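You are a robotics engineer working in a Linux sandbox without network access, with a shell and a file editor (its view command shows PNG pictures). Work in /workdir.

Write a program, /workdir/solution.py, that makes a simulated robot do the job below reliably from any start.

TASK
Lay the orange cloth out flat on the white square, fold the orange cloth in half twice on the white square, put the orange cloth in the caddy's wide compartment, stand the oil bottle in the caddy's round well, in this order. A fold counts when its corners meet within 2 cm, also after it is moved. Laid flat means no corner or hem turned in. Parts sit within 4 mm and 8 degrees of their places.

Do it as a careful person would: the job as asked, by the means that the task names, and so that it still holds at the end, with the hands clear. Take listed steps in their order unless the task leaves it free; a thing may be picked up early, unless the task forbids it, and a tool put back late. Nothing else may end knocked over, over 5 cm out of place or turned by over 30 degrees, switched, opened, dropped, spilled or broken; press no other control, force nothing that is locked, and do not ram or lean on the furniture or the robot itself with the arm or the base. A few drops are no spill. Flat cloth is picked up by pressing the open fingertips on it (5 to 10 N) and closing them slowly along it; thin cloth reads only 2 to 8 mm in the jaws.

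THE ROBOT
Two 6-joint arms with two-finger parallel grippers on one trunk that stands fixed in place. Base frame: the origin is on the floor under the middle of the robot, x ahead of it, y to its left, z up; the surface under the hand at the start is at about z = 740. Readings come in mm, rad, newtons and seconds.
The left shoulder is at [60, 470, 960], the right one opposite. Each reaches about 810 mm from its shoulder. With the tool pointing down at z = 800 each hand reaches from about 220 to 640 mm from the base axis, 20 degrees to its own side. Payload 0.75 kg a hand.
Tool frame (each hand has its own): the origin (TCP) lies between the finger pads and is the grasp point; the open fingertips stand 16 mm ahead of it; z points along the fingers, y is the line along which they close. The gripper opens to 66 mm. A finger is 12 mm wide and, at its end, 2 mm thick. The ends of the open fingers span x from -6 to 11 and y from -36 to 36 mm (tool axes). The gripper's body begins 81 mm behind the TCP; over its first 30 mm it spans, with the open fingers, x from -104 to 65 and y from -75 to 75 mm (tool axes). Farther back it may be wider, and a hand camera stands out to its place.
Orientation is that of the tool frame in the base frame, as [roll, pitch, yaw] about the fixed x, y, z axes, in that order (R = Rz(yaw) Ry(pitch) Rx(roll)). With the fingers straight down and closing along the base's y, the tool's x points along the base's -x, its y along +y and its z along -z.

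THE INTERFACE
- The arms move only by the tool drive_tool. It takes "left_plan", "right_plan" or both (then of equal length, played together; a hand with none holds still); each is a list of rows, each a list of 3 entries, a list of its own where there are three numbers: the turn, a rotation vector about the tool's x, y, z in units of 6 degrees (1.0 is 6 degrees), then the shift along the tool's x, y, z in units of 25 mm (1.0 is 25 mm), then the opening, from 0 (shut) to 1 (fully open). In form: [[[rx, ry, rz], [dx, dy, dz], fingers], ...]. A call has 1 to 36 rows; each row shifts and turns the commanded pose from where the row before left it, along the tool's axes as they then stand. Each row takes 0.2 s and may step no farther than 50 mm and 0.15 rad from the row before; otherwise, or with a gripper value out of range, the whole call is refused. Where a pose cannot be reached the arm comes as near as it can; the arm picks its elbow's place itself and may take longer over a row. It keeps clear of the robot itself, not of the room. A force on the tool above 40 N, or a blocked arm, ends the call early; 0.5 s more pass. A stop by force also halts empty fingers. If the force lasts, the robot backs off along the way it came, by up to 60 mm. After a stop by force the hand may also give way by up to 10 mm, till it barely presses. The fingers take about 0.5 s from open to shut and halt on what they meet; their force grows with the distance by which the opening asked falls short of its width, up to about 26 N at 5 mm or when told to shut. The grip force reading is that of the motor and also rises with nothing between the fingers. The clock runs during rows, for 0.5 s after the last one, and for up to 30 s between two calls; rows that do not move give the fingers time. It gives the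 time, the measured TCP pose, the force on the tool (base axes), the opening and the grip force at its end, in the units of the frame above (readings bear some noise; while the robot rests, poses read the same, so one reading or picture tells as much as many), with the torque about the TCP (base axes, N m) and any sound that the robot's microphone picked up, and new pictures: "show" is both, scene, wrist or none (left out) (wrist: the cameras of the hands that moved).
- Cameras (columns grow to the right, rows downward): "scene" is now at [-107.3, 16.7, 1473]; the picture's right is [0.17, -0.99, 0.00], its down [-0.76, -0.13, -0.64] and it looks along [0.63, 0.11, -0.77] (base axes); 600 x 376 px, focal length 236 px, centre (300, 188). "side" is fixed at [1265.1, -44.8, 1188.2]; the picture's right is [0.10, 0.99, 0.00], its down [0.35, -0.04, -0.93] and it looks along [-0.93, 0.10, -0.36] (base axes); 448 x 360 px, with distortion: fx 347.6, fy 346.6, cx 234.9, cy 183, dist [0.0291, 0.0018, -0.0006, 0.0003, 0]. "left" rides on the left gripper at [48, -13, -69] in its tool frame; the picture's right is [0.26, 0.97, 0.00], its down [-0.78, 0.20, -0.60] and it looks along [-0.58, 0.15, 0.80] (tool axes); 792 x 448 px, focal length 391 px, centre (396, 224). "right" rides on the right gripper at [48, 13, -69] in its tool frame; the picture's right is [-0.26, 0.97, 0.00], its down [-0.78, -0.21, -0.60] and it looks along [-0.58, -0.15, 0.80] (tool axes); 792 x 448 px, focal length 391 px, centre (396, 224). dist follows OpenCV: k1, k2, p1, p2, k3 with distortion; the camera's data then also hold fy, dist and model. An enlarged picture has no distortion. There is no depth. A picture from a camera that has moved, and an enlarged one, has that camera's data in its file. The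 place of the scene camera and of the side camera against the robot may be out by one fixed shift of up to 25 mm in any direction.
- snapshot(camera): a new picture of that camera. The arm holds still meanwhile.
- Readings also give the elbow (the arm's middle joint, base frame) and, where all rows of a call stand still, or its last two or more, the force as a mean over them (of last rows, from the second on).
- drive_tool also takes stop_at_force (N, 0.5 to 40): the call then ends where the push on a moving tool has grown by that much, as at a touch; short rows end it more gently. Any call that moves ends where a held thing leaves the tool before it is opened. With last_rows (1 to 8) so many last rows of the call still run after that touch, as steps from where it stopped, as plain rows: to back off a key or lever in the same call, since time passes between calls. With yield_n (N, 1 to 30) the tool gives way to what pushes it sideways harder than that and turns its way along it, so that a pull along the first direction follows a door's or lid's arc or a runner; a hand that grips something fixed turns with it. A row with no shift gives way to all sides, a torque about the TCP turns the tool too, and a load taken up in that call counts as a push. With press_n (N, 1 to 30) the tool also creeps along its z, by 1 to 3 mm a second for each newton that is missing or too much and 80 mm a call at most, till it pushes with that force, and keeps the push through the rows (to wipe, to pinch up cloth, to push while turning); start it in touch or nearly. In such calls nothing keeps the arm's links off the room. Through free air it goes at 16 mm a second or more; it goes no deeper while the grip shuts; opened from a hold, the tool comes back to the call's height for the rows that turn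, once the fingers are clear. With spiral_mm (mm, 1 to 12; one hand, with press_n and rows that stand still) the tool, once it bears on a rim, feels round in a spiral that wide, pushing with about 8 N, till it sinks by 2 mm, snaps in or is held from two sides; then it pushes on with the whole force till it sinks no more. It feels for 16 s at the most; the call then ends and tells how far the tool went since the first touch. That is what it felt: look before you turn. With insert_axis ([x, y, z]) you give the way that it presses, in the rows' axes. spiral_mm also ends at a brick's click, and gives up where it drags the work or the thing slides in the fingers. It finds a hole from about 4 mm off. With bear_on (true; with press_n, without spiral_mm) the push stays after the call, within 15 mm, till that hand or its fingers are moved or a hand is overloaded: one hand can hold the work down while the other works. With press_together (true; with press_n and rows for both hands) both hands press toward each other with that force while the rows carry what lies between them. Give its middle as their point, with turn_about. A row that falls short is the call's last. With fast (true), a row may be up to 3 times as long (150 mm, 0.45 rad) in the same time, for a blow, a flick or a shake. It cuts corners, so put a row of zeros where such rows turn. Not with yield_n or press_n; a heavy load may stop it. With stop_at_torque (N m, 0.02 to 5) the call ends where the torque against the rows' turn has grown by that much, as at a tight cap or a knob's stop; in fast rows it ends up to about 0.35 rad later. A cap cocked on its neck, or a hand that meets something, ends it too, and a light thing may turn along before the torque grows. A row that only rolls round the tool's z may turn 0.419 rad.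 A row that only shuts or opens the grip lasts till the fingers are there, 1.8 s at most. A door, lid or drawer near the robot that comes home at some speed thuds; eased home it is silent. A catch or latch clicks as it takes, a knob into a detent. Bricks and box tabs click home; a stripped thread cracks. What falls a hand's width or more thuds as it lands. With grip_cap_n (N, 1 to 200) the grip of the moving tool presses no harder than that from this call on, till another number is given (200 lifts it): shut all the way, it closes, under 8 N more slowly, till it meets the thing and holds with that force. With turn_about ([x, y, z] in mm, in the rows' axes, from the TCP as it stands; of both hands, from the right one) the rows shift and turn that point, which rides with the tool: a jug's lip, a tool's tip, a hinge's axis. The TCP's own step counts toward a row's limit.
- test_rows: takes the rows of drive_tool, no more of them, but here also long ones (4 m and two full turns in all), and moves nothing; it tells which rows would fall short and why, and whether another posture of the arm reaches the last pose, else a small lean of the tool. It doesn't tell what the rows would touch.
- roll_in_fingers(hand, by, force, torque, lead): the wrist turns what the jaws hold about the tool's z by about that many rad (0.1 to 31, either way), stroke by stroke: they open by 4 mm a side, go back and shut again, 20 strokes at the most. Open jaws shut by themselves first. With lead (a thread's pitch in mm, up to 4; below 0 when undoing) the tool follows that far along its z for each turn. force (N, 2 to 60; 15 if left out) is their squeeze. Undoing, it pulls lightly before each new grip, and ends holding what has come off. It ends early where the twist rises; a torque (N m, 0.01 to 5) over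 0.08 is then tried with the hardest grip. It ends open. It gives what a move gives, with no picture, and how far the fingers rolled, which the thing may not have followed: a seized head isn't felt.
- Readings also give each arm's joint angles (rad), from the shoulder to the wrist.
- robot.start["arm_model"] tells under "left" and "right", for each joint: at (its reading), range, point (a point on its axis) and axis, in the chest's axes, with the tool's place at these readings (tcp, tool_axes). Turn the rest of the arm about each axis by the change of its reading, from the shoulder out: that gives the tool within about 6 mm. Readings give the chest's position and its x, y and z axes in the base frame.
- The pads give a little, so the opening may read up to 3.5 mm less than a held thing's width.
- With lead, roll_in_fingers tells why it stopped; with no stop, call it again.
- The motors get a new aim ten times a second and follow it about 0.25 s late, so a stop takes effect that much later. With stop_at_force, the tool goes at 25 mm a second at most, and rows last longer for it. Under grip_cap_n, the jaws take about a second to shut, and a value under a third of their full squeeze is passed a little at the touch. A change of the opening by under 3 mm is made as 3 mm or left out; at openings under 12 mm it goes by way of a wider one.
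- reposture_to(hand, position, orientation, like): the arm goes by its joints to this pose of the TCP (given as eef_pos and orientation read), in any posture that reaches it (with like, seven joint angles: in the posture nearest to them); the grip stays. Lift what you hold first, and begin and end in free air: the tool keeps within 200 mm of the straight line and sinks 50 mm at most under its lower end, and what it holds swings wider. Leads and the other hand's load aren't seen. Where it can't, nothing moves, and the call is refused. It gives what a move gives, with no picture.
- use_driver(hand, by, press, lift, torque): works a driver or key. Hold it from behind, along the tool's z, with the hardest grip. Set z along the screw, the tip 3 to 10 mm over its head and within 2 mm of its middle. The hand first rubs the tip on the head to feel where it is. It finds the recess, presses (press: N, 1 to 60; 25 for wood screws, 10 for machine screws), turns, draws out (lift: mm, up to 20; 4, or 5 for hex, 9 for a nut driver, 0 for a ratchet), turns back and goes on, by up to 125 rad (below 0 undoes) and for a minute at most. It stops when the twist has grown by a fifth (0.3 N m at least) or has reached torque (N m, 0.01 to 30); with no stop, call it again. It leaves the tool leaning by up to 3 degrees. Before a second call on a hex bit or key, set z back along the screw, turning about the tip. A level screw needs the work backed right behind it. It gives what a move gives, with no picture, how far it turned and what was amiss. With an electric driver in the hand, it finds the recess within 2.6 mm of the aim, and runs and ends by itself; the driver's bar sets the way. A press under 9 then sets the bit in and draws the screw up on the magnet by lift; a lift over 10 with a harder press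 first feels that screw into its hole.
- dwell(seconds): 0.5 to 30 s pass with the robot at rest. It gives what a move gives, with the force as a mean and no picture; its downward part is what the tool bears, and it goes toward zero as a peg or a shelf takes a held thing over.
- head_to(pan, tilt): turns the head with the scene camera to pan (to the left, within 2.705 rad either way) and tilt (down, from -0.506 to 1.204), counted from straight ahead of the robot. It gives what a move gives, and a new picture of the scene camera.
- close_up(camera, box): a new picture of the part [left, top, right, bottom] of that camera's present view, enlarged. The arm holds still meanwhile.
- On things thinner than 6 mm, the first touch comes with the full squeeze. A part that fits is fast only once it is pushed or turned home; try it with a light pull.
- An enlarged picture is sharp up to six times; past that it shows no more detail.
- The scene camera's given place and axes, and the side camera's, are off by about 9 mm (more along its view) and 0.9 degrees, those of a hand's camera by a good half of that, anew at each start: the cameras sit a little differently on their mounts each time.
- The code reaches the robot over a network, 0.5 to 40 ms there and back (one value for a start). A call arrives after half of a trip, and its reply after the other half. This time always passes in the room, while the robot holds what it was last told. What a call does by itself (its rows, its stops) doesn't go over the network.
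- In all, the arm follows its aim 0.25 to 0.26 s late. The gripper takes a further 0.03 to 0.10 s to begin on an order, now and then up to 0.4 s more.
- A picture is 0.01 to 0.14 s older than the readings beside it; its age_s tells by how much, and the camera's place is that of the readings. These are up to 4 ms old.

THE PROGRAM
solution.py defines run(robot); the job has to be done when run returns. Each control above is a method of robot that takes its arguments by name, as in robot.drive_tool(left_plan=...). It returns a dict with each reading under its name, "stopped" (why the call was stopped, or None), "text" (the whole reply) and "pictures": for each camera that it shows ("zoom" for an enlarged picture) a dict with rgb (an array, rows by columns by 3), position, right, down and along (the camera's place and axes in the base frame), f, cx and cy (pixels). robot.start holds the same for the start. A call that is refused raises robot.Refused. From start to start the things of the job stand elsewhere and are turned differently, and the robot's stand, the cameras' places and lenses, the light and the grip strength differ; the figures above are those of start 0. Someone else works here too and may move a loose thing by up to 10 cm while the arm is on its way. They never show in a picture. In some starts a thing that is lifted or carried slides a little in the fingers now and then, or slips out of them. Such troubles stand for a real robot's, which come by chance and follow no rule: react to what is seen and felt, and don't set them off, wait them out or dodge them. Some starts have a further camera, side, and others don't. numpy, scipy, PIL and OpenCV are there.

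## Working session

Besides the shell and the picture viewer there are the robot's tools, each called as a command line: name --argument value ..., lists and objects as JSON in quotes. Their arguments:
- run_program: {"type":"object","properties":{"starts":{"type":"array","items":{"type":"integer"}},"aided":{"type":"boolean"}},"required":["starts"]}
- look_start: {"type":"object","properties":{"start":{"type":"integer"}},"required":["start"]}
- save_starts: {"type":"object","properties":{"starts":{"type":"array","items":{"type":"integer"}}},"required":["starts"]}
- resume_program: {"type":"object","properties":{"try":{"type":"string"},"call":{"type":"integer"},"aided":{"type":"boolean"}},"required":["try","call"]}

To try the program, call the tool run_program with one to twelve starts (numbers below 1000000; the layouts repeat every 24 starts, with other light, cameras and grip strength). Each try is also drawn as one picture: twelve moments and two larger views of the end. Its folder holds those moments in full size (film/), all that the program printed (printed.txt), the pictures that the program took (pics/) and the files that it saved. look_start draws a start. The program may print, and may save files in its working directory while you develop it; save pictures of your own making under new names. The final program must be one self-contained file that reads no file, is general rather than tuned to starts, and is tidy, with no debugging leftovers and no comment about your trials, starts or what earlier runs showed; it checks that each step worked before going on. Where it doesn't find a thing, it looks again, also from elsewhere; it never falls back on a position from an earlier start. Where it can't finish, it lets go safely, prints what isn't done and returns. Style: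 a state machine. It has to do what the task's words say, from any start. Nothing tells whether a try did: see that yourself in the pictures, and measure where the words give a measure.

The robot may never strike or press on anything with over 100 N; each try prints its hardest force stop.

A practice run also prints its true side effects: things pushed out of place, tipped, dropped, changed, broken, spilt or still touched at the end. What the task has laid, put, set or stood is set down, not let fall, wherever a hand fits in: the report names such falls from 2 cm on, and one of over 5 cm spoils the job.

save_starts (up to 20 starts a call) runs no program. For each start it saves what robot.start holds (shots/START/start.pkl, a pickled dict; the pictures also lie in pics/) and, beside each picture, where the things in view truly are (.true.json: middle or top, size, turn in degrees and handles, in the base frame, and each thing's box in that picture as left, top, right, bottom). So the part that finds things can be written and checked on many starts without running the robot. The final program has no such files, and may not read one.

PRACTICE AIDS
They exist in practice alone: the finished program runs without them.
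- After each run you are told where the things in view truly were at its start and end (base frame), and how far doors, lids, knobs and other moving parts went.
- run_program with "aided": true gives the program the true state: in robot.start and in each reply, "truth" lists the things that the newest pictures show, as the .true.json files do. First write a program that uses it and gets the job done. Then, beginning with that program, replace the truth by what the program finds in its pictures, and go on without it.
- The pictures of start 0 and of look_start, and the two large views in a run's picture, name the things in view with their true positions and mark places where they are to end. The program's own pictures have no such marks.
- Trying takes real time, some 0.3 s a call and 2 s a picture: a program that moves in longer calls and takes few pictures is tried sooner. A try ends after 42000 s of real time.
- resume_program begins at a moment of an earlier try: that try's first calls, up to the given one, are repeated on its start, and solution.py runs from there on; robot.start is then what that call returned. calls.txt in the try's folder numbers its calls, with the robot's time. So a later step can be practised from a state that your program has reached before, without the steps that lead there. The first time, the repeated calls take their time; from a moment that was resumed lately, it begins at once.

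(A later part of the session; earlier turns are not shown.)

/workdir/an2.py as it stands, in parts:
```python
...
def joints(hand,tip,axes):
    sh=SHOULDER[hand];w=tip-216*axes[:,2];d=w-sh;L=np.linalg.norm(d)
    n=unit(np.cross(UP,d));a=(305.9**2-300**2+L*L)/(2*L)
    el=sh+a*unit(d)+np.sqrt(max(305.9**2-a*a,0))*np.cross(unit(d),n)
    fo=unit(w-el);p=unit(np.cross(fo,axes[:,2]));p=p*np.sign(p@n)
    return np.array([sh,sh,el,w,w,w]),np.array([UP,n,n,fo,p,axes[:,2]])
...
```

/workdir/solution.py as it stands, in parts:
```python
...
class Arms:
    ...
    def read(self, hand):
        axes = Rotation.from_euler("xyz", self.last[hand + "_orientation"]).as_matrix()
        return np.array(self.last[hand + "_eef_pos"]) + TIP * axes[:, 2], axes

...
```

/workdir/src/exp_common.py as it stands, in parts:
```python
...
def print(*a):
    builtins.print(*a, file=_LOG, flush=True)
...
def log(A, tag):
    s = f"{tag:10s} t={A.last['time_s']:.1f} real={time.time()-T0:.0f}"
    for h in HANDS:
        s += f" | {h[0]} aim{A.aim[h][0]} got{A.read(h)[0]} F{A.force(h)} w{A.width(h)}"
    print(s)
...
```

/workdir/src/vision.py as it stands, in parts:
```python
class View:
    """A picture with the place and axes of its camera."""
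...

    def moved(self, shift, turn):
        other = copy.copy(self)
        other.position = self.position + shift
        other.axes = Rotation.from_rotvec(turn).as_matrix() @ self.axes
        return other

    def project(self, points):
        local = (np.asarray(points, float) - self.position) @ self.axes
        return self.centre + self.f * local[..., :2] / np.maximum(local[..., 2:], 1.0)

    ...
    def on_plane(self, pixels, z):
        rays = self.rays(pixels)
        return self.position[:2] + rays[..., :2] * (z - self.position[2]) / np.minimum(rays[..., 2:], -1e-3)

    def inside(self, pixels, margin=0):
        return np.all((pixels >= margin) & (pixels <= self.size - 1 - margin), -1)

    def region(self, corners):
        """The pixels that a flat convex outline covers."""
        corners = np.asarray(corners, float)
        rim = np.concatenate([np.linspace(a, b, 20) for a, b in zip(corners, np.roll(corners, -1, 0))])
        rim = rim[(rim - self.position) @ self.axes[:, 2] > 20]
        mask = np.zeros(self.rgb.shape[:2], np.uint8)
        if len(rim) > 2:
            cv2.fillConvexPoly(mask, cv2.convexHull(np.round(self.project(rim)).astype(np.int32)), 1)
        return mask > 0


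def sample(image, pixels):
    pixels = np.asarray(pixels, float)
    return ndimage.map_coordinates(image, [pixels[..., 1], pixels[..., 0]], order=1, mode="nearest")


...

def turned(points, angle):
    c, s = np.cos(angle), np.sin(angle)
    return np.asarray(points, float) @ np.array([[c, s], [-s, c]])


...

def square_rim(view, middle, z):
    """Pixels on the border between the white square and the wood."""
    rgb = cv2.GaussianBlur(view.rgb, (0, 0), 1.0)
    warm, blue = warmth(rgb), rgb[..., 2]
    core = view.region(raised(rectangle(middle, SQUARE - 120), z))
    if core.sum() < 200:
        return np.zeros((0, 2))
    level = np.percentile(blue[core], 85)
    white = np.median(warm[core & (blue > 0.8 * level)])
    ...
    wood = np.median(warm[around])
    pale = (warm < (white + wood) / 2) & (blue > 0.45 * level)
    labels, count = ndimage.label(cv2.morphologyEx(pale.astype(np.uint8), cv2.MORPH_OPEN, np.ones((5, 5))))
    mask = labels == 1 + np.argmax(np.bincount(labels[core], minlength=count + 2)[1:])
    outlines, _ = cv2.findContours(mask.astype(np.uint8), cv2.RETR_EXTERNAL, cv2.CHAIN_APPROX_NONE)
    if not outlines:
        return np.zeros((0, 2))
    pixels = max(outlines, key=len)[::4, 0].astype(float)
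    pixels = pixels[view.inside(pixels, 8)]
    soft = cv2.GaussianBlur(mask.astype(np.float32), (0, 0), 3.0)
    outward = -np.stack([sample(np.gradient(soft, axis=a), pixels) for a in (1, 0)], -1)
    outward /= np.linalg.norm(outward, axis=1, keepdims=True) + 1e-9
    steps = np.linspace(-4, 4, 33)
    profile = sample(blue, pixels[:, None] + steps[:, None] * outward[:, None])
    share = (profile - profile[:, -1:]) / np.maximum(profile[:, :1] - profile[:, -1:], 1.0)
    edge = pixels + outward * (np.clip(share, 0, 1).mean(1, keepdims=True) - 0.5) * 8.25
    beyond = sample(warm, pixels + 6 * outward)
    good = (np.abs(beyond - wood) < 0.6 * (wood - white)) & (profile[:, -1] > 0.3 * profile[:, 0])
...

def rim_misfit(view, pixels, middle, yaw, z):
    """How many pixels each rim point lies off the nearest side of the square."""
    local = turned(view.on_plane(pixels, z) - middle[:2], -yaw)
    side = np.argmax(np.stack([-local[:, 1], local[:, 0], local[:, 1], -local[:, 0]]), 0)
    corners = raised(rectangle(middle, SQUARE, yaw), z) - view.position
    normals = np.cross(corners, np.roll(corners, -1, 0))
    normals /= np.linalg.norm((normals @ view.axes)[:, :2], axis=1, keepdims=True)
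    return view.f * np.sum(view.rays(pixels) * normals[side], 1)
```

View /workdir/pics/m.png

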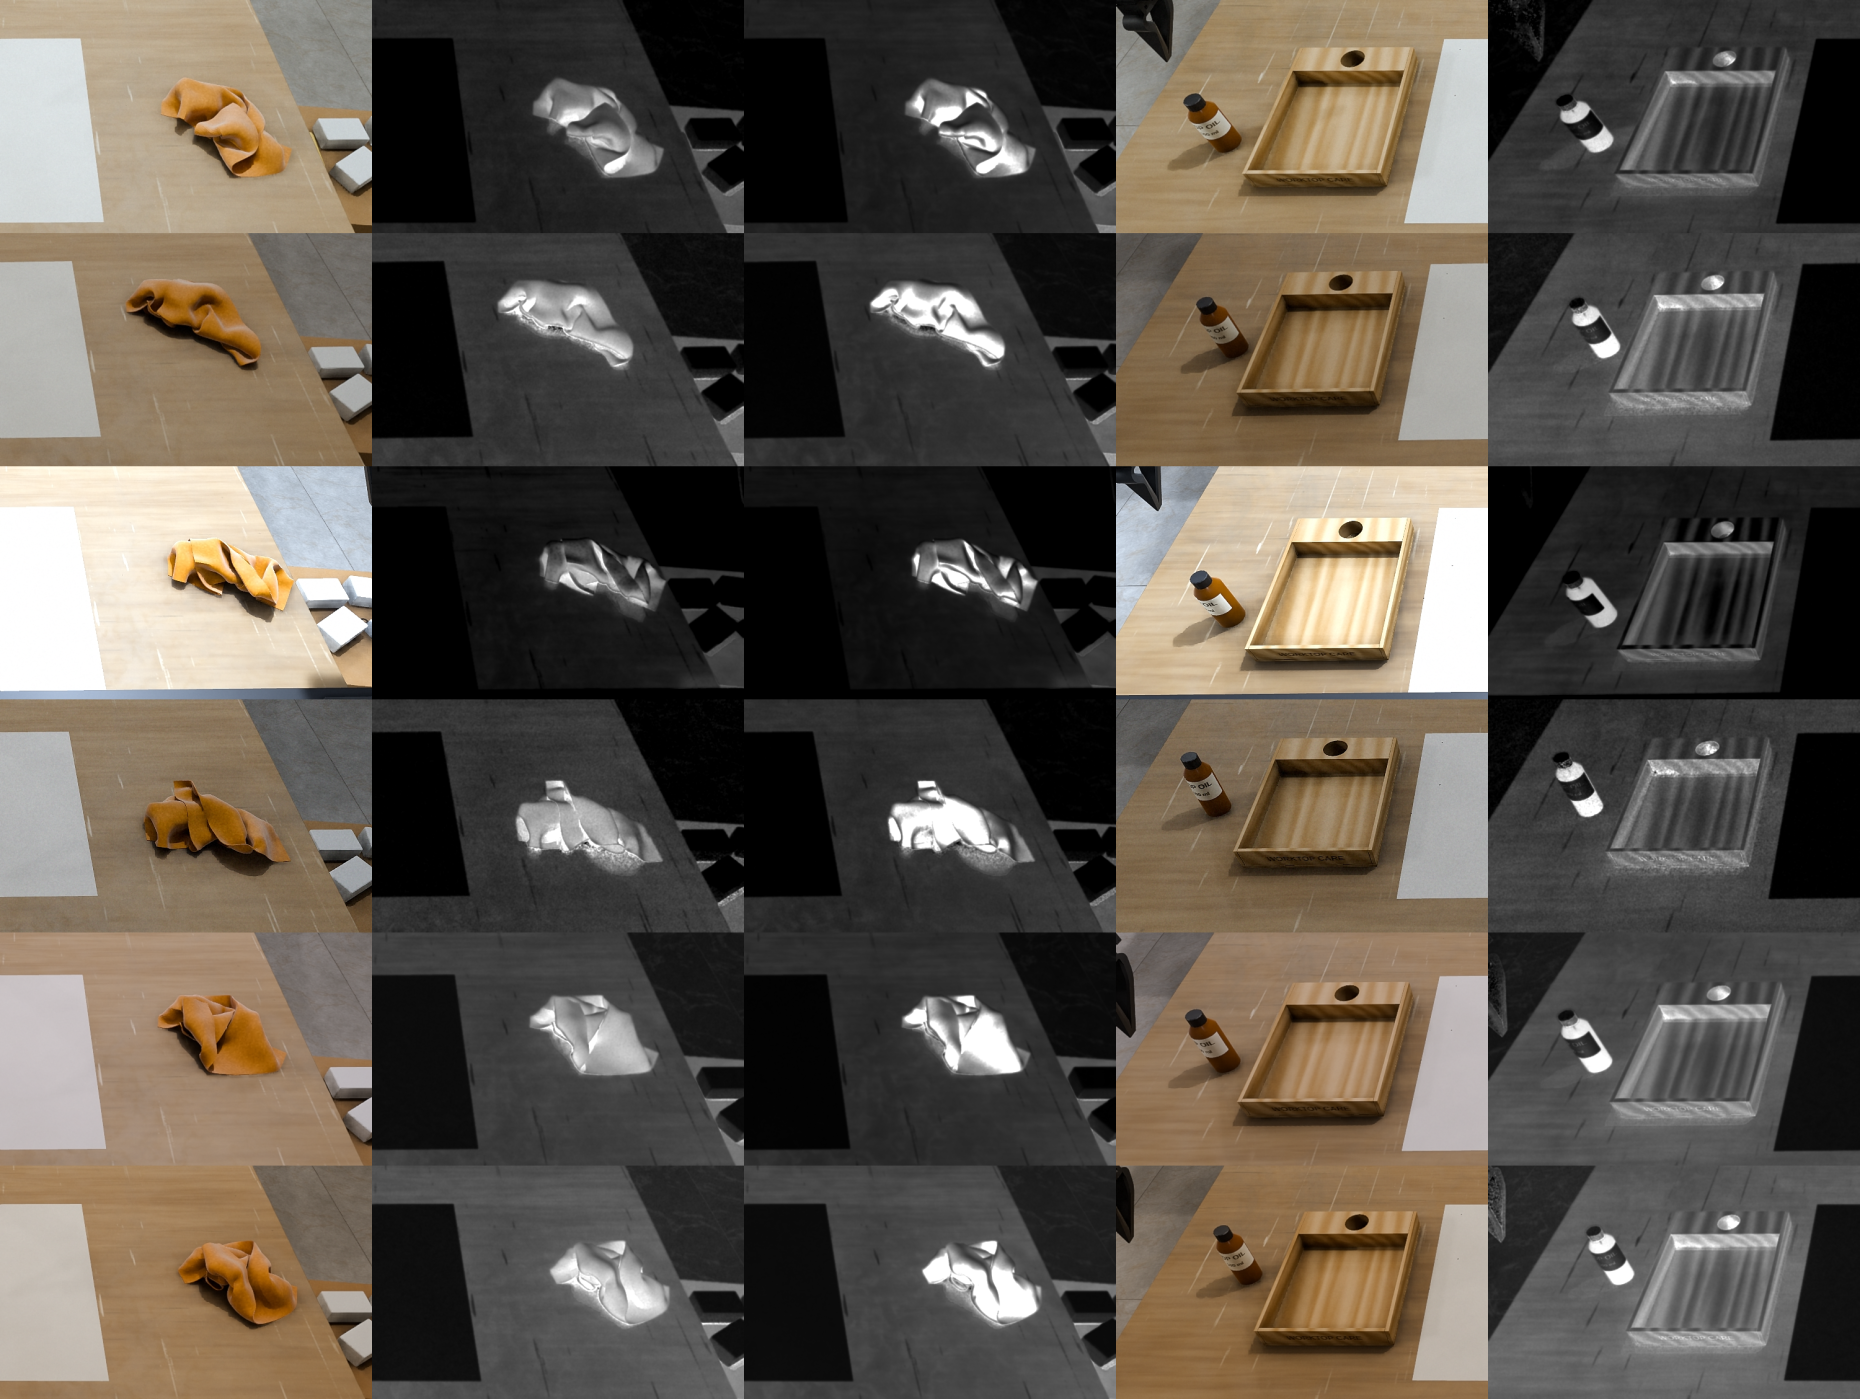

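```bash
cd /workdir
cat > src/base.py <<'E'
"""Lay a cloth flat, fold it twice, put it in a caddy and stand a bottle in the caddy's well.

Lengths are in mm and angles in rad, in the base frame. A pose is (tip, axes): the point between
the fingertips and the tool's axes as columns.
"""
import copy

import cv2
import numpy as np
from scipy import ndimage, optimize
from scipy.spatial.transform import Rotation

HANDS = ("left", "right")
SIDE = {"left": 1.0, "right": -1.0}
SHOULDER = {hand: np.array([60.0, 470.0 * SIDE[hand], 960.0]) for hand in HANDS}
UPPER_ARM, FOREARM, WRIST_TO_TIP, TCP_TO_TIP = 305.9, 300.0, 216.0, 16.0
WRIST_REACH = 586.0
FULL_OPEN = 66.0
FINGER_CORNERS = np.array([[8.3, -33.8, 0.0], [8.3, 33.8, 0.0]])
UP = np.array([0.0, 0.0, 1.0])

TABLE = 740.0
SQUARE = 380.0
CLOTH = 300.0


# ---------------------------------------------------------------- geometry

def norm(v):
    return float(np.linalg.norm(v))


def unit(v):
    return np.asarray(v, float) / (norm(v) + 1e-12)


def heading(angle):
    return np.array([np.cos(angle), np.sin(angle)])


def bearing(v):
    return float(np.arctan2(v[1], v[0]))


def wrapped(angle, period=2 * np.pi):
    return (angle + period / 2) % period - period / 2


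def cross2(a, b):
    return a[..., 0] * b[..., 1] - a[..., 1] * b[..., 0]


def turned(points, angle):
    c, s = np.cos(angle), np.sin(angle)
    return np.asarray(points, float) @ np.array([[c, s], [-s, c]])


def raised(points, z):
    points = np.asarray(points, float)[..., :2]
    return np.concatenate([points, np.full_like(points[..., :1], z)], -1)


def rectangle(middle, size, yaw=0.0):
    return middle[:2] + turned(np.array([[-0.5, -0.5], [0.5, -0.5], [0.5, 0.5], [-0.5, 0.5]]) * size, yaw)


def spin(vector):
    return cv2.Rodrigues(np.asarray(vector, float))[0]


def attitude(yaw=0.0, tilt=0.0):
    """Tool axes with the fingers down, leaning by tilt toward the heading yaw; the jaws close level."""
    return spin(UP * yaw) @ spin([0.0, -tilt, 0.0]) @ np.diag([-1.0, 1.0, -1.0])


# ---------------------------------------------------------------- the arms

def radial(hand, point):
    return bearing(np.asarray(point)[:2] - SHOULDER[hand][:2])


def extension(hand, tip, axes):
    return norm(tip - WRIST_TO_TIP * axes[:, 2] - SHOULDER[hand])


def joint_lines(hand, tip, axes):
    """A point on each joint's axis, and the axis, with the elbow up."""
    shoulder, wrist = SHOULDER[hand], tip - WRIST_TO_TIP * axes[:, 2]
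    along, length = unit(wrist - shoulder), norm(wrist - shoulder)
    across = unit(np.cross(UP, along))
    foot = (UPPER_ARM ** 2 - FOREARM ** 2 + length ** 2) / (2 * length)
    elbow = shoulder + foot * along + np.sqrt(max(UPPER_ARM ** 2 - foot ** 2, 0.0)) * np.cross(along, across)
    forearm = unit(wrist - elbow)
    return ([shoulder, shoulder, elbow, wrist, wrist, wrist],
            [UP, across, across, forearm, unit(np.cross(forearm, axes[:, 2])), axes[:, 2]])


def wrist_bend(hand, tip, axes):
    """How far the tool is bent down from the forearm's line; at zero the wrist locks."""
    _, lines = joint_lines(hand, tip, axes)
    return float(np.arctan2(np.cross(lines[3], axes[:, 2]) @ lines[1], lines[3] @ axes[:, 2]))


def displaced(lines, offsets, tip, axes):
    """The pose after each joint has turned by its offset."""
    for point, axis, angle in list(zip(*lines, offsets))[::-1]:
        turn = spin(axis * angle)
        tip, axes = point + turn @ (tip - point), turn @ axes
    return tip, axes


def within_reach(hand, tip, axes):
    """The axes, leant away from the shoulder or toward it just as far as the arm needs."""
    across = raised(heading(radial(hand, tip) + np.pi / 2), 0.0)
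    for _ in range(180):
        if extension(hand, tip, axes) <= WRIST_REACH:
            break
        axes = spin(-0.01 * across) @ axes
    for _ in range(90):
        back = spin(0.01 * across) @ axes
        if wrist_bend(hand, tip, axes) >= 0.3 or extension(hand, tip, back) > WRIST_REACH:
            break
        axes = back
    return axes


def level_attitude(hand, tip, yaw, most_tilt=0.8):
    """The most upright (yaw, tilt) with level jaws, as near to yaw as the arm reaches; or None."""
    outward = radial(hand, tip)
    wanted = wrapped(yaw - outward, np.pi)
    for share in np.linspace(1.0, 0.0, 11):
        swing = wanted * share
        for tilt in np.arange(0.0, most_tilt + 0.01, 0.02):
            if extension(hand, tip, attitude(outward + swing, tilt)) <= WRIST_REACH - 3:
                if abs(np.sin(swing)) * np.sin(tilt) < 0.3:
                    return outward + swing, tilt
                break
    return None


class Arms:
    """Drives both hands to true poses, allowing for the offsets of the joints."""

    def __init__(self, robot):
        self.robot = robot
        self.last = robot.start
        self.offsets = {hand: np.zeros(6) for hand in HANDS}
        self.sent = {hand: self.reading(hand) for hand in HANDS}
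        self.opening = {hand: self.width(hand) if self.width(hand) > 12 else 0.0 for hand in HANDS}

    def reading(self, hand):
        axes = Rotation.from_euler("xyz", self.last[hand + "_orientation"]).as_matrix()
        return np.array(self.last[hand + "_eef_pos"]) + TCP_TO_TIP * axes[:, 2], axes

    def corrected(self, hand, pose, sign=1.0):
        return displaced(joint_lines(hand, *pose), sign * self.offsets[hand], *pose)

    def pose(self, hand):
        return self.corrected(hand, self.reading(hand))

    def aim(self, hand):
        return self.corrected(hand, self.sent[hand])

    def force(self, hand):
        return np.array(self.last.get(hand + "_mean force", self.last[hand + "_contact_force"]))

    def width(self, hand):
        return self.last[hand + "_grip_width"]

    def rows(self, hand, track):
        rows = []
        tip, axes = self.sent[hand]
        for true_tip, true_axes, opening in track:
            new_tip, new_axes = self.corrected(hand, (true_tip, true_axes), -1.0)
            shift = axes.T @ (new_tip - TCP_TO_TIP * new_axes[:, 2] - tip + TCP_TO_TIP * axes[:, 2])
            turn = Rotation.from_matrix(axes.T @ new_axes).as_rotvec()
            shift = shift * min(1.0, 49.5 / (norm(shift) + 1e-9)) * (norm(shift) > 0.02)
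            turn = turn * min(1.0, 0.148 / (norm(turn) + 1e-9)) * (norm(turn) > 1e-4)
            rows.append([(np.degrees(turn) / 6).tolist(), (shift / 25).tolist(),
                         float(np.clip(opening / FULL_OPEN, 0, 1))])
            new_axes = axes @ spin(turn)
            tip, axes = tip + axes @ shift + TCP_TO_TIP * (new_axes[:, 2] - axes[:, 2]), new_axes
        return rows, (tip, axes)

    def play(self, tracks, **options):
        """Plays a (tip, axes, opening) for each row and hand. False if a call ended early."""
        for first in range(0, len(next(iter(tracks.values()))), 36):
            plans = {hand: self.rows(hand, track[first:first + 36]) for hand, track in tracks.items()}
            self.last = self.robot.drive_tool(**{hand + "_plan": plans[hand][0] for hand in plans}, **options)
            cut = bool(self.last["stopped"]) or "out of reach" in self.last["text"]
            for hand, (rows, end) in plans.items():
                self.sent[hand] = self.reading(hand) if cut else end
                self.opening[hand] = rows[-1][2] * FULL_OPEN
            if cut:
                return False
        return True

    def move(self, paths, speed=220.0, **options):
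        """Moves hands together through equally many waypoints (tip, axes, opening); None keeps a value."""
        now = {hand: (*self.aim(hand), self.opening[hand]) for hand in paths}
        tracks = {hand: [] for hand in paths}
        for points in zip(*paths.values()):
            goals, turns, count = {}, {}, 1.0
            for hand, point in zip(paths, points):
                tip, axes, opening = (old if new is None else new
                                      for old, new in zip(now[hand], (*point, None, None)))
                goals[hand] = (tip, within_reach(hand, tip, axes), opening)
                turns[hand] = Rotation.from_matrix(now[hand][1].T @ goals[hand][1]).as_rotvec()
                count = max(count, norm(tip - now[hand][0]) / (0.2 * speed), norm(turns[hand]) / 0.135)
            for share in np.linspace(0, 1, int(np.ceil(count - 1e-6)) + 1)[1:]:
                for hand in paths:
                    tip = now[hand][0] + share * (goals[hand][0] - now[hand][0])
                    axes = within_reach(hand, tip, now[hand][1] @ spin(share * turns[hand]))
                    opening = goals[hand][2]
                    if opening > 12:
                        opening = max(12.0, now[hand][2] + share * (opening - now[hand][2]))
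                    tracks[hand].append((tip, axes, opening))
            now = goals
        return self.play(tracks, **options)

    def rest(self, hands, rows=1, **options):
        return self.play({hand: [(*self.aim(hand), self.opening[hand])] * rows for hand in hands}, **options)
E
python3 - <<'E'
s=open('/workdir/src/vision.py').read()
a=s.index('def turned(');b=s.index('def square_rim')
s=s[:a]+s[b:]
s=s.replace('''    def moved(self, shift, turn):
        other = copy.copy(self)
        other.position = self.position + shift
        other.axes = Rotation.from_rotvec(turn).as_matrix() @ self.axes
        return other
''','''    def placed(self, position, axes):
        other = copy.copy(self)
        other.position, other.axes = position, axes
        return other
''')
s=s.replace('def square_rim(view, middle, z):','def square_rim(view, middle, z=TABLE):').replace('def rim_misfit(view, pixels, middle, yaw, z):','def rim_misfit(view, pixels, middle, yaw, z=TABLE):')
s='\n\n# ---------------------------------------------------------------- pictures\n'+s[1:]
s+='''

def rough_square(view):
    """The middle of the pale patch of the square's size that the wood surrounds, or None."""
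    step = 5.0
    grid = np.stack(np.meshgrid(np.arange(150, 950, step), np.arange(-500, 500, step), indexing="ij"), -1)
    pixels = view.project(raised(grid, TABLE))
    blue = sample(view.rgb[..., 2], pixels) * view.inside(pixels)
    inner, outer = (ndimage.uniform_filter(blue, int(size / step), mode="nearest") for size in (SQUARE, SQUARE + 80))
    ring = (outer * (SQUARE + 80) ** 2 - inner * SQUARE ** 2) / ((SQUARE + 80) ** 2 - SQUARE ** 2)
    contrast = (inner - ring) / (inner + 20)
    best = np.unravel_index(np.argmax(contrast), contrast.shape)
    return grid[best] if contrast[best] > 0.08 else None


def finger_corners(views):
    """The pixels of the open fingertips' top corners, from what stays dark in all of a hand's pictures."""
    grey = np.max([view.rgb.mean(2) for view in views], 0)
    rows, columns = grey.shape
    dark = grey < 0.5 * np.percentile(grey[rows // 8:rows // 2, columns // 3:2 * columns // 3], 60)
    labels, count = ndimage.label(cv2.morphologyEx(dark.astype(np.uint8), cv2.MORPH_OPEN, np.ones((3, 3))))
    corners = []
    for band, toward in ((slice(columns // 8, 3 * columns // 8), (0.5, -1)),
                         (slice(5 * columns // 8, 7 * columns // 8), (-0.5, -1))):
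        label = 1 + np.argmax(np.bincount(labels[rows // 2:, band].ravel(), minlength=count + 2)[1:])
        pixels = np.argwhere(labels == label)[:, ::-1]
        if not len(pixels):
            return None
        height = pixels @ unit(toward)
        corners.append(pixels[height > height.max() - 1.5].mean(0))
    return np.array(corners)


def robust_fit(misfit, spread, start=None, scales=(20.0, 3.0, 0.7)):
    """Least squares that shrugs off stray points; spread is how far each unknown is expected to stray."""
    x = np.zeros(len(spread)) if start is None else start
    for scale in scales:
        def residuals(x):
            off = misfit(x)
            return np.concatenate([np.sign(off) * scale * np.sqrt(np.log1p((off / scale) ** 2)), x / spread])
        x = optimize.least_squares(residuals, x, x_scale=spread, method="lm", max_nfev=25 * len(x), ftol=1e-4).x
    return x


class Eyes:
    """Takes pictures and gives them the true places of their cameras."""

    CAMERA_SPREAD = np.array([12.0, 12.0, 16.0, 0.015, 0.015, 0.015])
    ARM_SPREAD = np.array([0.02, 0.008, 0.008, 0.06, 0.03, 0.05, 5.0, 5.0, 5.0, 0.01, 0.01, 0.01])

    def __init__(self, robot, arms):
        self.robot, self.arms = robot, arms
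        self.whole = None
        self.mount = {hand: np.zeros(6) for hand in HANDS}

    def turn_head(self, pan, tilt):
        self.arms.last = self.robot.head_to(pan=pan, tilt=tilt)
        self.whole = View(self.arms.last["pictures"]["scene"])

    def scene(self, points):
        """A close-up of the scene camera that takes in these points."""
        pixels = self.whole.project(points)
        low = np.clip(np.floor(pixels.min(0)), 0, self.whole.size - 20)
        high = np.clip(np.ceil(pixels.max(0)), low + 20, self.whole.size)
        reply = self.robot.close_up(camera="scene", box=[int(v) for v in (*low, *high)])
        return View(reply["pictures"]["zoom"]).placed(self.whole.position, self.whole.axes)

    def raw_wrist(self, hand):
        """The hand's picture of the last call, with the camera's place in the tool frame and the read pose."""
        view = View(self.arms.last["pictures"][hand])
        tip, axes = self.arms.reading(hand)
        local = view.placed(axes.T @ (view.position - tip), axes.T @ view.axes)
        return local, (tip, axes), joint_lines(hand, tip, axes)

    @staticmethod
    def mounted(local, mount):
        return local.placed(local.position + mount[:3], spin(mount[3:]) @ local.axes)

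    def true_wrist(self, shot, errors):
        local, pose, lines = shot
        local = self.mounted(local, errors[6:])
        tip, axes = displaced(lines, errors[:6], *pose)
        return local.placed(tip + axes @ local.position, axes @ local.axes)

    def wrist(self, hand):
        return self.true_wrist(self.raw_wrist(hand), np.concatenate([self.arms.offsets[hand], self.mount[hand]]))

    def calibrate(self, middle, scene, shots):
        """Fits the square's place, the joints' offsets and the cameras' mounts to the square's rim.

        Gives the square's middle and yaw, or None if the pictures don't agree.
        """
        fingers = {hand: finger_corners([shot[0] for shot in shots[hand]]) for hand in HANDS}
        spread = np.concatenate([[100.0, 100.0, 0.1], self.CAMERA_SPREAD, self.ARM_SPREAD, self.ARM_SPREAD])

        def unpack(x):
            errors = dict(zip(HANDS, (x[9:21], x[21:33])))
            views = [scene.placed(scene.position + x[3:6], spin(x[6:9]) @ scene.axes)]
            views += [self.true_wrist(shot, errors[hand]) for hand in HANDS for shot in shots[hand]]
            return middle + x[:2], x[2], errors, views

        def misfit(x):
            centre, yaw, errors, views = unpack(x)
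            parts = [rim_misfit(view, rim, centre, yaw) * (2.0 if view is views[0] else 0.4)
                     for view, rim in zip(views, rims)]
            for hand in HANDS:
                if fingers[hand] is not None:
                    seen = self.mounted(shots[hand][0][0], errors[hand][6:]).project(FINGER_CORNERS)
                    parts.append(np.repeat((seen - fingers[hand]).ravel() * 0.15, 16))
            return np.concatenate(parts)

        x = np.zeros(len(spread))
        for scales in ((20.0, 3.0), (3.0, 0.7)):
            centre, _, _, views = unpack(x)
            rims = [square_rim(view, centre) for view in views]
            x = robust_fit(misfit, spread, x, scales)
        centre, yaw, errors, views = unpack(x)
        fits = [len(rim) > 40 and np.median(np.abs(rim_misfit(view, rim, centre, yaw))) < 2.0
                for view, rim in zip(views, rims)]
        good = [sum(fits[1:1 + len(shots["left"])]), sum(fits[1 + len(shots["left"]):])]
        if not fits[0] or min(good) < 3:
            return None
        self.whole = self.whole.placed(views[0].position, views[0].axes)
        for hand in HANDS:
            self.arms.offsets[hand], self.mount[hand] = errors[hand][:6], errors[hand][6:]
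        return centre, yaw
'''
open('/workdir/src/vision.py','w').write(s)
E
cat > an4.py <<'E'
import pickle,sys,time,json
exec(open('src/base.py').read()+open('src/vision.py').read())
np.set_printoptions(precision=1,suppress=True,linewidth=200)
class Rb: pass
for s in (0,3,8,10,16,22):
    D=pickle.load(open(f'runs/005_start{s}/data.pkl','rb'));S=D['S']
    rb=Rb();rb.start=D['views'][0];A=Arms(rb);E=Eyes(rb,A);E.whole=View(D['scene'][0]['pictures']['scene'])
    mid=rough_square(View(D['scene'][1]['pictures']['zoom']))
    shots={h:[] for h in HANDS}
    for k in (0,3,4,9):
        A.last=D['views'][k]
        for h in HANDS: shots[h].append(E.raw_wrist(h))
    t=time.time();res=E.calibrate(mid,View(D['scene'][1]['pictures']['zoom']),shots)
    print(s,'rough',mid-S[:2],'fit',res[0]-S[:2],np.degrees(res[1]).round(2),'t',round(time.time()-t,1))
    for h in HANDS:
        out=[]
        for r in D['views']:
            A.last=r;v=E.wrist(h);px=square_rim(v,res[0]);tip,R=A.pose(h)
            mv=lambda x:v.placed(v.position+x[:3],spin(x[3:])@v.axes)
            x=robust_fit(lambda x:rim_misfit(mv(x),px,*res)*3,np.array([5,5,5,.02,.02,.02]))
            out.append(norm(x[:3]+spin(x[3:])@(tip-v.position)-(tip-v.position)))
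        z=[]
        for r,_ in D['touch']: A.last=r;z.append(A.pose(h)[0][2])
        print('  ',h[0],np.degrees(A.offsets[h]),E.mount[h][:3],'tip err',np.array(out),'touch',np.array(z))
e=[]
for s in range(24):
    st=pickle.load(open(f'shots/{s}/start.pkl','rb'));S=[t for t in json.load(open(f'shots/{s}/pics/000_scene.true.json'))['things'] if t['name']=='white square'][0]['top']
    m=rough_square(View(st['pictures']['scene']));e.append(None if m is None else round(norm(m-S[:2])))
print(e)
E
python3 an4.py
```

```text
0 rough [-45.   0.] fit [4.8 3.1] 0.7 t 1.0
   l [ 0.6  0.3 -0.3 -0.3  0.2 -3.2] [ 2.   1.5 -1.5] tip err [1.1 1.7 1.7 1.7 2.1 1.1 0.3 1.  2.  1.1 1. ] touch [740. 746.]
   r [ 0.9  0.5 -0.7 -1.  -2.3 -1.3] [3.3 0.2 3.8] tip err [0.4 0.8 1.3 1.4 1.5 0.7 0.5 3.3 1.1 1.  0.5] touch [740.7 745.2]
3 rough [35. 20.] fit [ 2.6 -7.8] -0.29 t 1.0
   l [ 1.4 -0.1 -0.2 -6.1 -1.5 -1.3] [  4.4   4.6 -10.6] tip err [ 1.6  2.3  0.8  1.1  2.4  1.  12.  10.8 11.1  0.4  1.6] touch [741.4 748.3]
   r [ 0.2  0.2 -0.1 -2.4  0.6  2.6] [ 2.9 -3.3 -1.3] tip err [1.6 2.6 0.4 0.6 1.5 1.3 2.7 2.6 1.7 0.5 1.7] touch [742.1 744.9]Traceback (most recent call last):
  File "/workdir/an4.py", line 14, in <module>
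    print(s,'rough',mid-S[:2],'fit',res[0]-S[:2],np.degrees(res[1]).round(2),'t',round(time.time()-t,1))
                                    ~~~^^^
TypeError: 'NoneType' object is not subscriptable
```

```bash
cd /workdir && python3 - <<'E'
s=open('/workdir/src/vision.py').read()
a=s.index('def rough_square(');b=s.index('def finger_corners')
s=s[:a]+'''def rough_square(view):
    """The middle of the square from its far and side edges (the robot may hide the near one), or None."""
    step = 5.0
    grid = np.stack(np.meshgrid(np.arange(150, 950, step), np.arange(-500, 500, step), indexing="ij"), -1)
    pixels = view.project(raised(grid, TABLE))
    blue = np.log(sample(view.rgb[..., 2], pixels) + 10)
    half, contrasts = SQUARE / 2 / step, []
    for size, outward in (((4, 56), (1, 0)), ((56, 4), (0, 1)), ((56, 4), (0, -1))):
        band = ndimage.uniform_filter(blue, size, mode="nearest")
        inner, outer = (ndimage.shift(band, -np.multiply(outward, half + d), order=0, mode="nearest") for d in (-3, 3))
        contrasts.append(np.minimum(inner - outer, 0.8))
    score = np.min(contrasts, 0) + 0.2 * np.mean(contrasts, 0)
    best = np.unravel_index(np.argmax(score), score.shape)
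    return grid[best] if np.min(contrasts, 0)[best] > 0.06 else None


'''+s[b:]
open('/workdir/src/vision.py','w').write(s)
E
python3 an4.py; python3 -c "
import pickle
D=pickle.load(open('/workdir/runs/005_start3/data.pkl','rb'))
for r in D['views'][5:10]: print(r['left_joint angles'])"
```

```text
0 rough [ 5. -5.] fit [4.9 3.1] 0.7 t 0.9
   l [ 0.6  0.3 -0.3 -0.3  0.2 -3.2] [ 2.   1.5 -1.5] tip err [1.1 1.7 1.7 1.7 2.1 1.1 0.3 1.  2.  1.1 1. ] touch [740. 746.]
   r [ 0.9  0.5 -0.7 -1.  -2.3 -1.3] [3.3 0.2 3.8] tip err [0.4 0.8 1.3 1.4 1.5 0.7 0.6 3.3 1.1 1.  0.5] touch [740.7 745.2]
3 rough [40. 10.] fit [ 2.6 -7.8] -0.29 t 1.0
   l [ 1.4 -0.1 -0.2 -6.1 -1.5 -1.3] [  4.4   4.6 -10.6] tip err [ 1.7  2.3  0.8  1.1  2.4  1.  12.  10.8 11.1  0.4  1.6] touch [741.4 748.3]
   r [ 0.2  0.2 -0.1 -2.4  0.6  2.6] [ 2.9 -3.3 -1.3] tip err [1.6 2.6 0.4 0.6 1.5 1.3 2.7 2.6 1.7 0.5 1.7] touch [742.1 744.9]
8 rough [-15.   5.] fit [55.4 -6. ] -0.35 t 1.3
   l [ 5.4 -0.6 -0.2 -3.8 -2.3  2.3] [-20.7  20.   21.9] tip err [22.4 29.9 15.5 19.1 16.8  3.8 11.2  9.2 16.8 10.4 22.6] touch [747.4 743.6]
   r [-4.  -0.9  0.4 -3.  -1.9 -1.8] [-21.2 -22.7  25.1] tip err [21.7 26.7 16.  20.9 23.2  6.9  9.5  9.7 16.6 11.3 21.4] touch [747.6 748.3]
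10 rough [40. 15.] fit [ 1.  -1.4] -0.33 t 0.9
   l [-0.3  0.4 -0.7 -0.   0.4 -4. ] [ 5.9 -2.1  1.9] tip err [4.1 4.5 2.  1.9 1.  2.4 2.6 2.2 4.2 1.5 4.2] touch [738.4 745.2]
   r [-1.6 -0.2  0.5  3.7 -0.6  4.7] [-6.5 -2.2  9.2] tip err [1.5 0.8 1.7 1.5 2.4 0.8 0.5 1.4 1.6 2.  1.9] touch [740.3 746.4]
16 rough [10. -5.] fit [-1.3  3.8] 0.47 t 0.8
   l [ 2.3  0.  -0.1 -4.8  1.7  1. ] [-2.5 -4.8  6.2] tip err [2.3 3.6 1.4 0.7 1.7 1.5 2.8 1.9 2.6 0.6 2.6] touch [740.2 745.5]
   r [ 0.2  0.2 -0.4  0.8 -0.   1.8] [0.3 2.3 1. ] tip err [2.1 1.4 0.9 1.  0.6 1.8 2.1 2.  2.4 0.4 2.1] touch [739.4 746.2]
22 rough [ 15. -10.] fit [-2.5  1.8] -0.14 t 0.8
   l [ 0.8 -0.   0.2 -1.7  0.8 -1. ] [-6.8  0.4  4.9] tip err [2.1 2.8 1.2 0.7 1.5 2.2 1.8 1.8 2.6 0.5 2.1] touch [738.9 744.5]
   r [ 0.3 -0.1 -0.   0.4  0.8  1. ] [0.2 3.8 1.4] tip err [3.8 4.2 1.6 1.9 1.9 1.8 3.9 4.4 2.5 0.9 3.6] touch [738.9 747. ]
[7, 16, 84, 193, 7, 22, 16, 35, 370, 7, 47, 40, 15, 32, 252, 358, 7, 258, 30, 35, 11, 345, 22, 50]
[0.105, -0.384, 0.0, 2.477, 0.752, 0.801, -1.419]
[0.855, -0.175, 0.0, 2.625, 0.92, -0.049, -0.862]
[0.843, -0.173, 0.0, 2.625, 0.881, -0.021, -0.855]
[0.843, -0.173, 0.0, 2.623, 0.878, -0.019, -0.852]
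[0.457, 0.314, 0.0, 1.539, 0.305, 1.105, -1.049]
```

```bash
cd /workdir && python3 - <<'E'
s=open('/workdir/src/vision.py').read()
s=s.replace('''    pixels = pixels[view.inside(pixels, 8)]
''','''    near_rim = np.abs(np.abs(view.on_plane(pixels, z) - middle[:2]).max(1) - SQUARE / 2) < slack
    pixels = pixels[view.inside(pixels, 8) & near_rim & view.clear_of_stand(pixels)]
''')
s=s.replace('def square_rim(view, middle, z=TABLE):','def square_rim(view, middle, slack=90.0, z=TABLE):')
s=s.replace('''    def region(self, corners):''','''    def clear_of_stand(self, pixels):
        return self.on_plane(pixels, STAND_TOP)[..., 0] > STAND_FRONT

    def region(self, corners):''')
s=s.replace('''        for scales in ((20.0, 3.0), (3.0, 0.7)):
            centre, _, _, views = unpack(x)
            rims = [square_rim(view, centre) for view in views]''','''        for slack, scales in ((90.0, (20.0, 3.0)), (25.0, (3.0, 0.7))):
            centre, _, _, views = unpack(x)
            rims = [square_rim(view, centre, slack) for view in views]''')
s=s.replace('''    blue = np.log(sample(view.rgb[..., 2], pixels) + 10)
''','''    blue = np.log(sample(view.rgb[..., 2], pixels) + 10)
''')
open('/workdir/src/vision.py','w').write(s)
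s=open('/workdir/src/base.py').read()
s=s.replace("UP = np.array(","STAND_FRONT, STAND_TOP = 208.0, 833.0\nUP = np.array(")
open('/workdir/src/base.py','w').write(s)
E
python3 an4.py | sed -n 7,9p; python3 - <<'E'
import pickle
exec(open('/workdir/src/base.py').read()+open('/workdir/src/vision.py').read())
D=pickle.load(open('/workdir/runs/005_start8/data.pkl','rb'))
v=View(D['scene'][1]['pictures']['zoom'])
print(v.on_plane(np.array([[300,338.]]),833),v.on_plane(np.array([[300,338.]]),740))
E
```

```text
8 rough [-15.   5.] fit [55.4 -6. ] -0.37 t 1.4
   l [ 5.4 -0.6 -0.2 -3.8 -2.3  2.3] [-20.7  20.   21.9] tip err [22.4 29.8 15.5 19.2 17.   3.9 11.1  9.1 16.9 10.4 22.6] touch [747.5 743.6]
   r [-4.  -0.9  0.4 -3.  -1.9 -1.8] [-21.2 -22.7  25.1] tip err [21.7 26.7 16.  20.8 23.1  6.8  9.6  9.7 16.5 11.3 21.5] touch [747.6 748.3]
[[171.77452791   7.76886833]] [[211.68382289   8.87908743]]
```

```bash
cd /workdir && python3 - <<'E'
import pickle
exec(open('/workdir/src/base.py').read()+open('/workdir/src/vision.py').read())
D=pickle.load(open('/workdir/runs/005_start8/data.pkl','rb'));S=D['S']
rows=[]
for h in HANDS:
    vs=[View(D['views'][k]['pictures'][h]) for k in (0,3,4,9)]
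    print(finger_corners(vs))
    row=[]
    for v in vs+[View(D['scene'][1]['pictures']['zoom'])]:
        im=np.zeros((448,792,3),np.uint8);im[:v.size[1],:v.size[0]]=v.rgb
        for p in square_rim(v,S[:2]+[-15,5]): cv2.circle(im,tuple(p.astype(int)),3,(255,0,0),-1)
        row.append(cv2.resize(im,None,fx=.45,fy=.45))
    rows.append(np.hstack(row))
cv2.imwrite('pics/m.png',np.vstack(rows)[...,::-1])
E
```

```text
[[9.18333333e+01 3.33333333e-01]
 [5.27000000e+02 1.78875000e+02]]
[[2.70666667e+02 1.80777778e+02]
 [7.31166667e+02 3.33333333e-01]]
```

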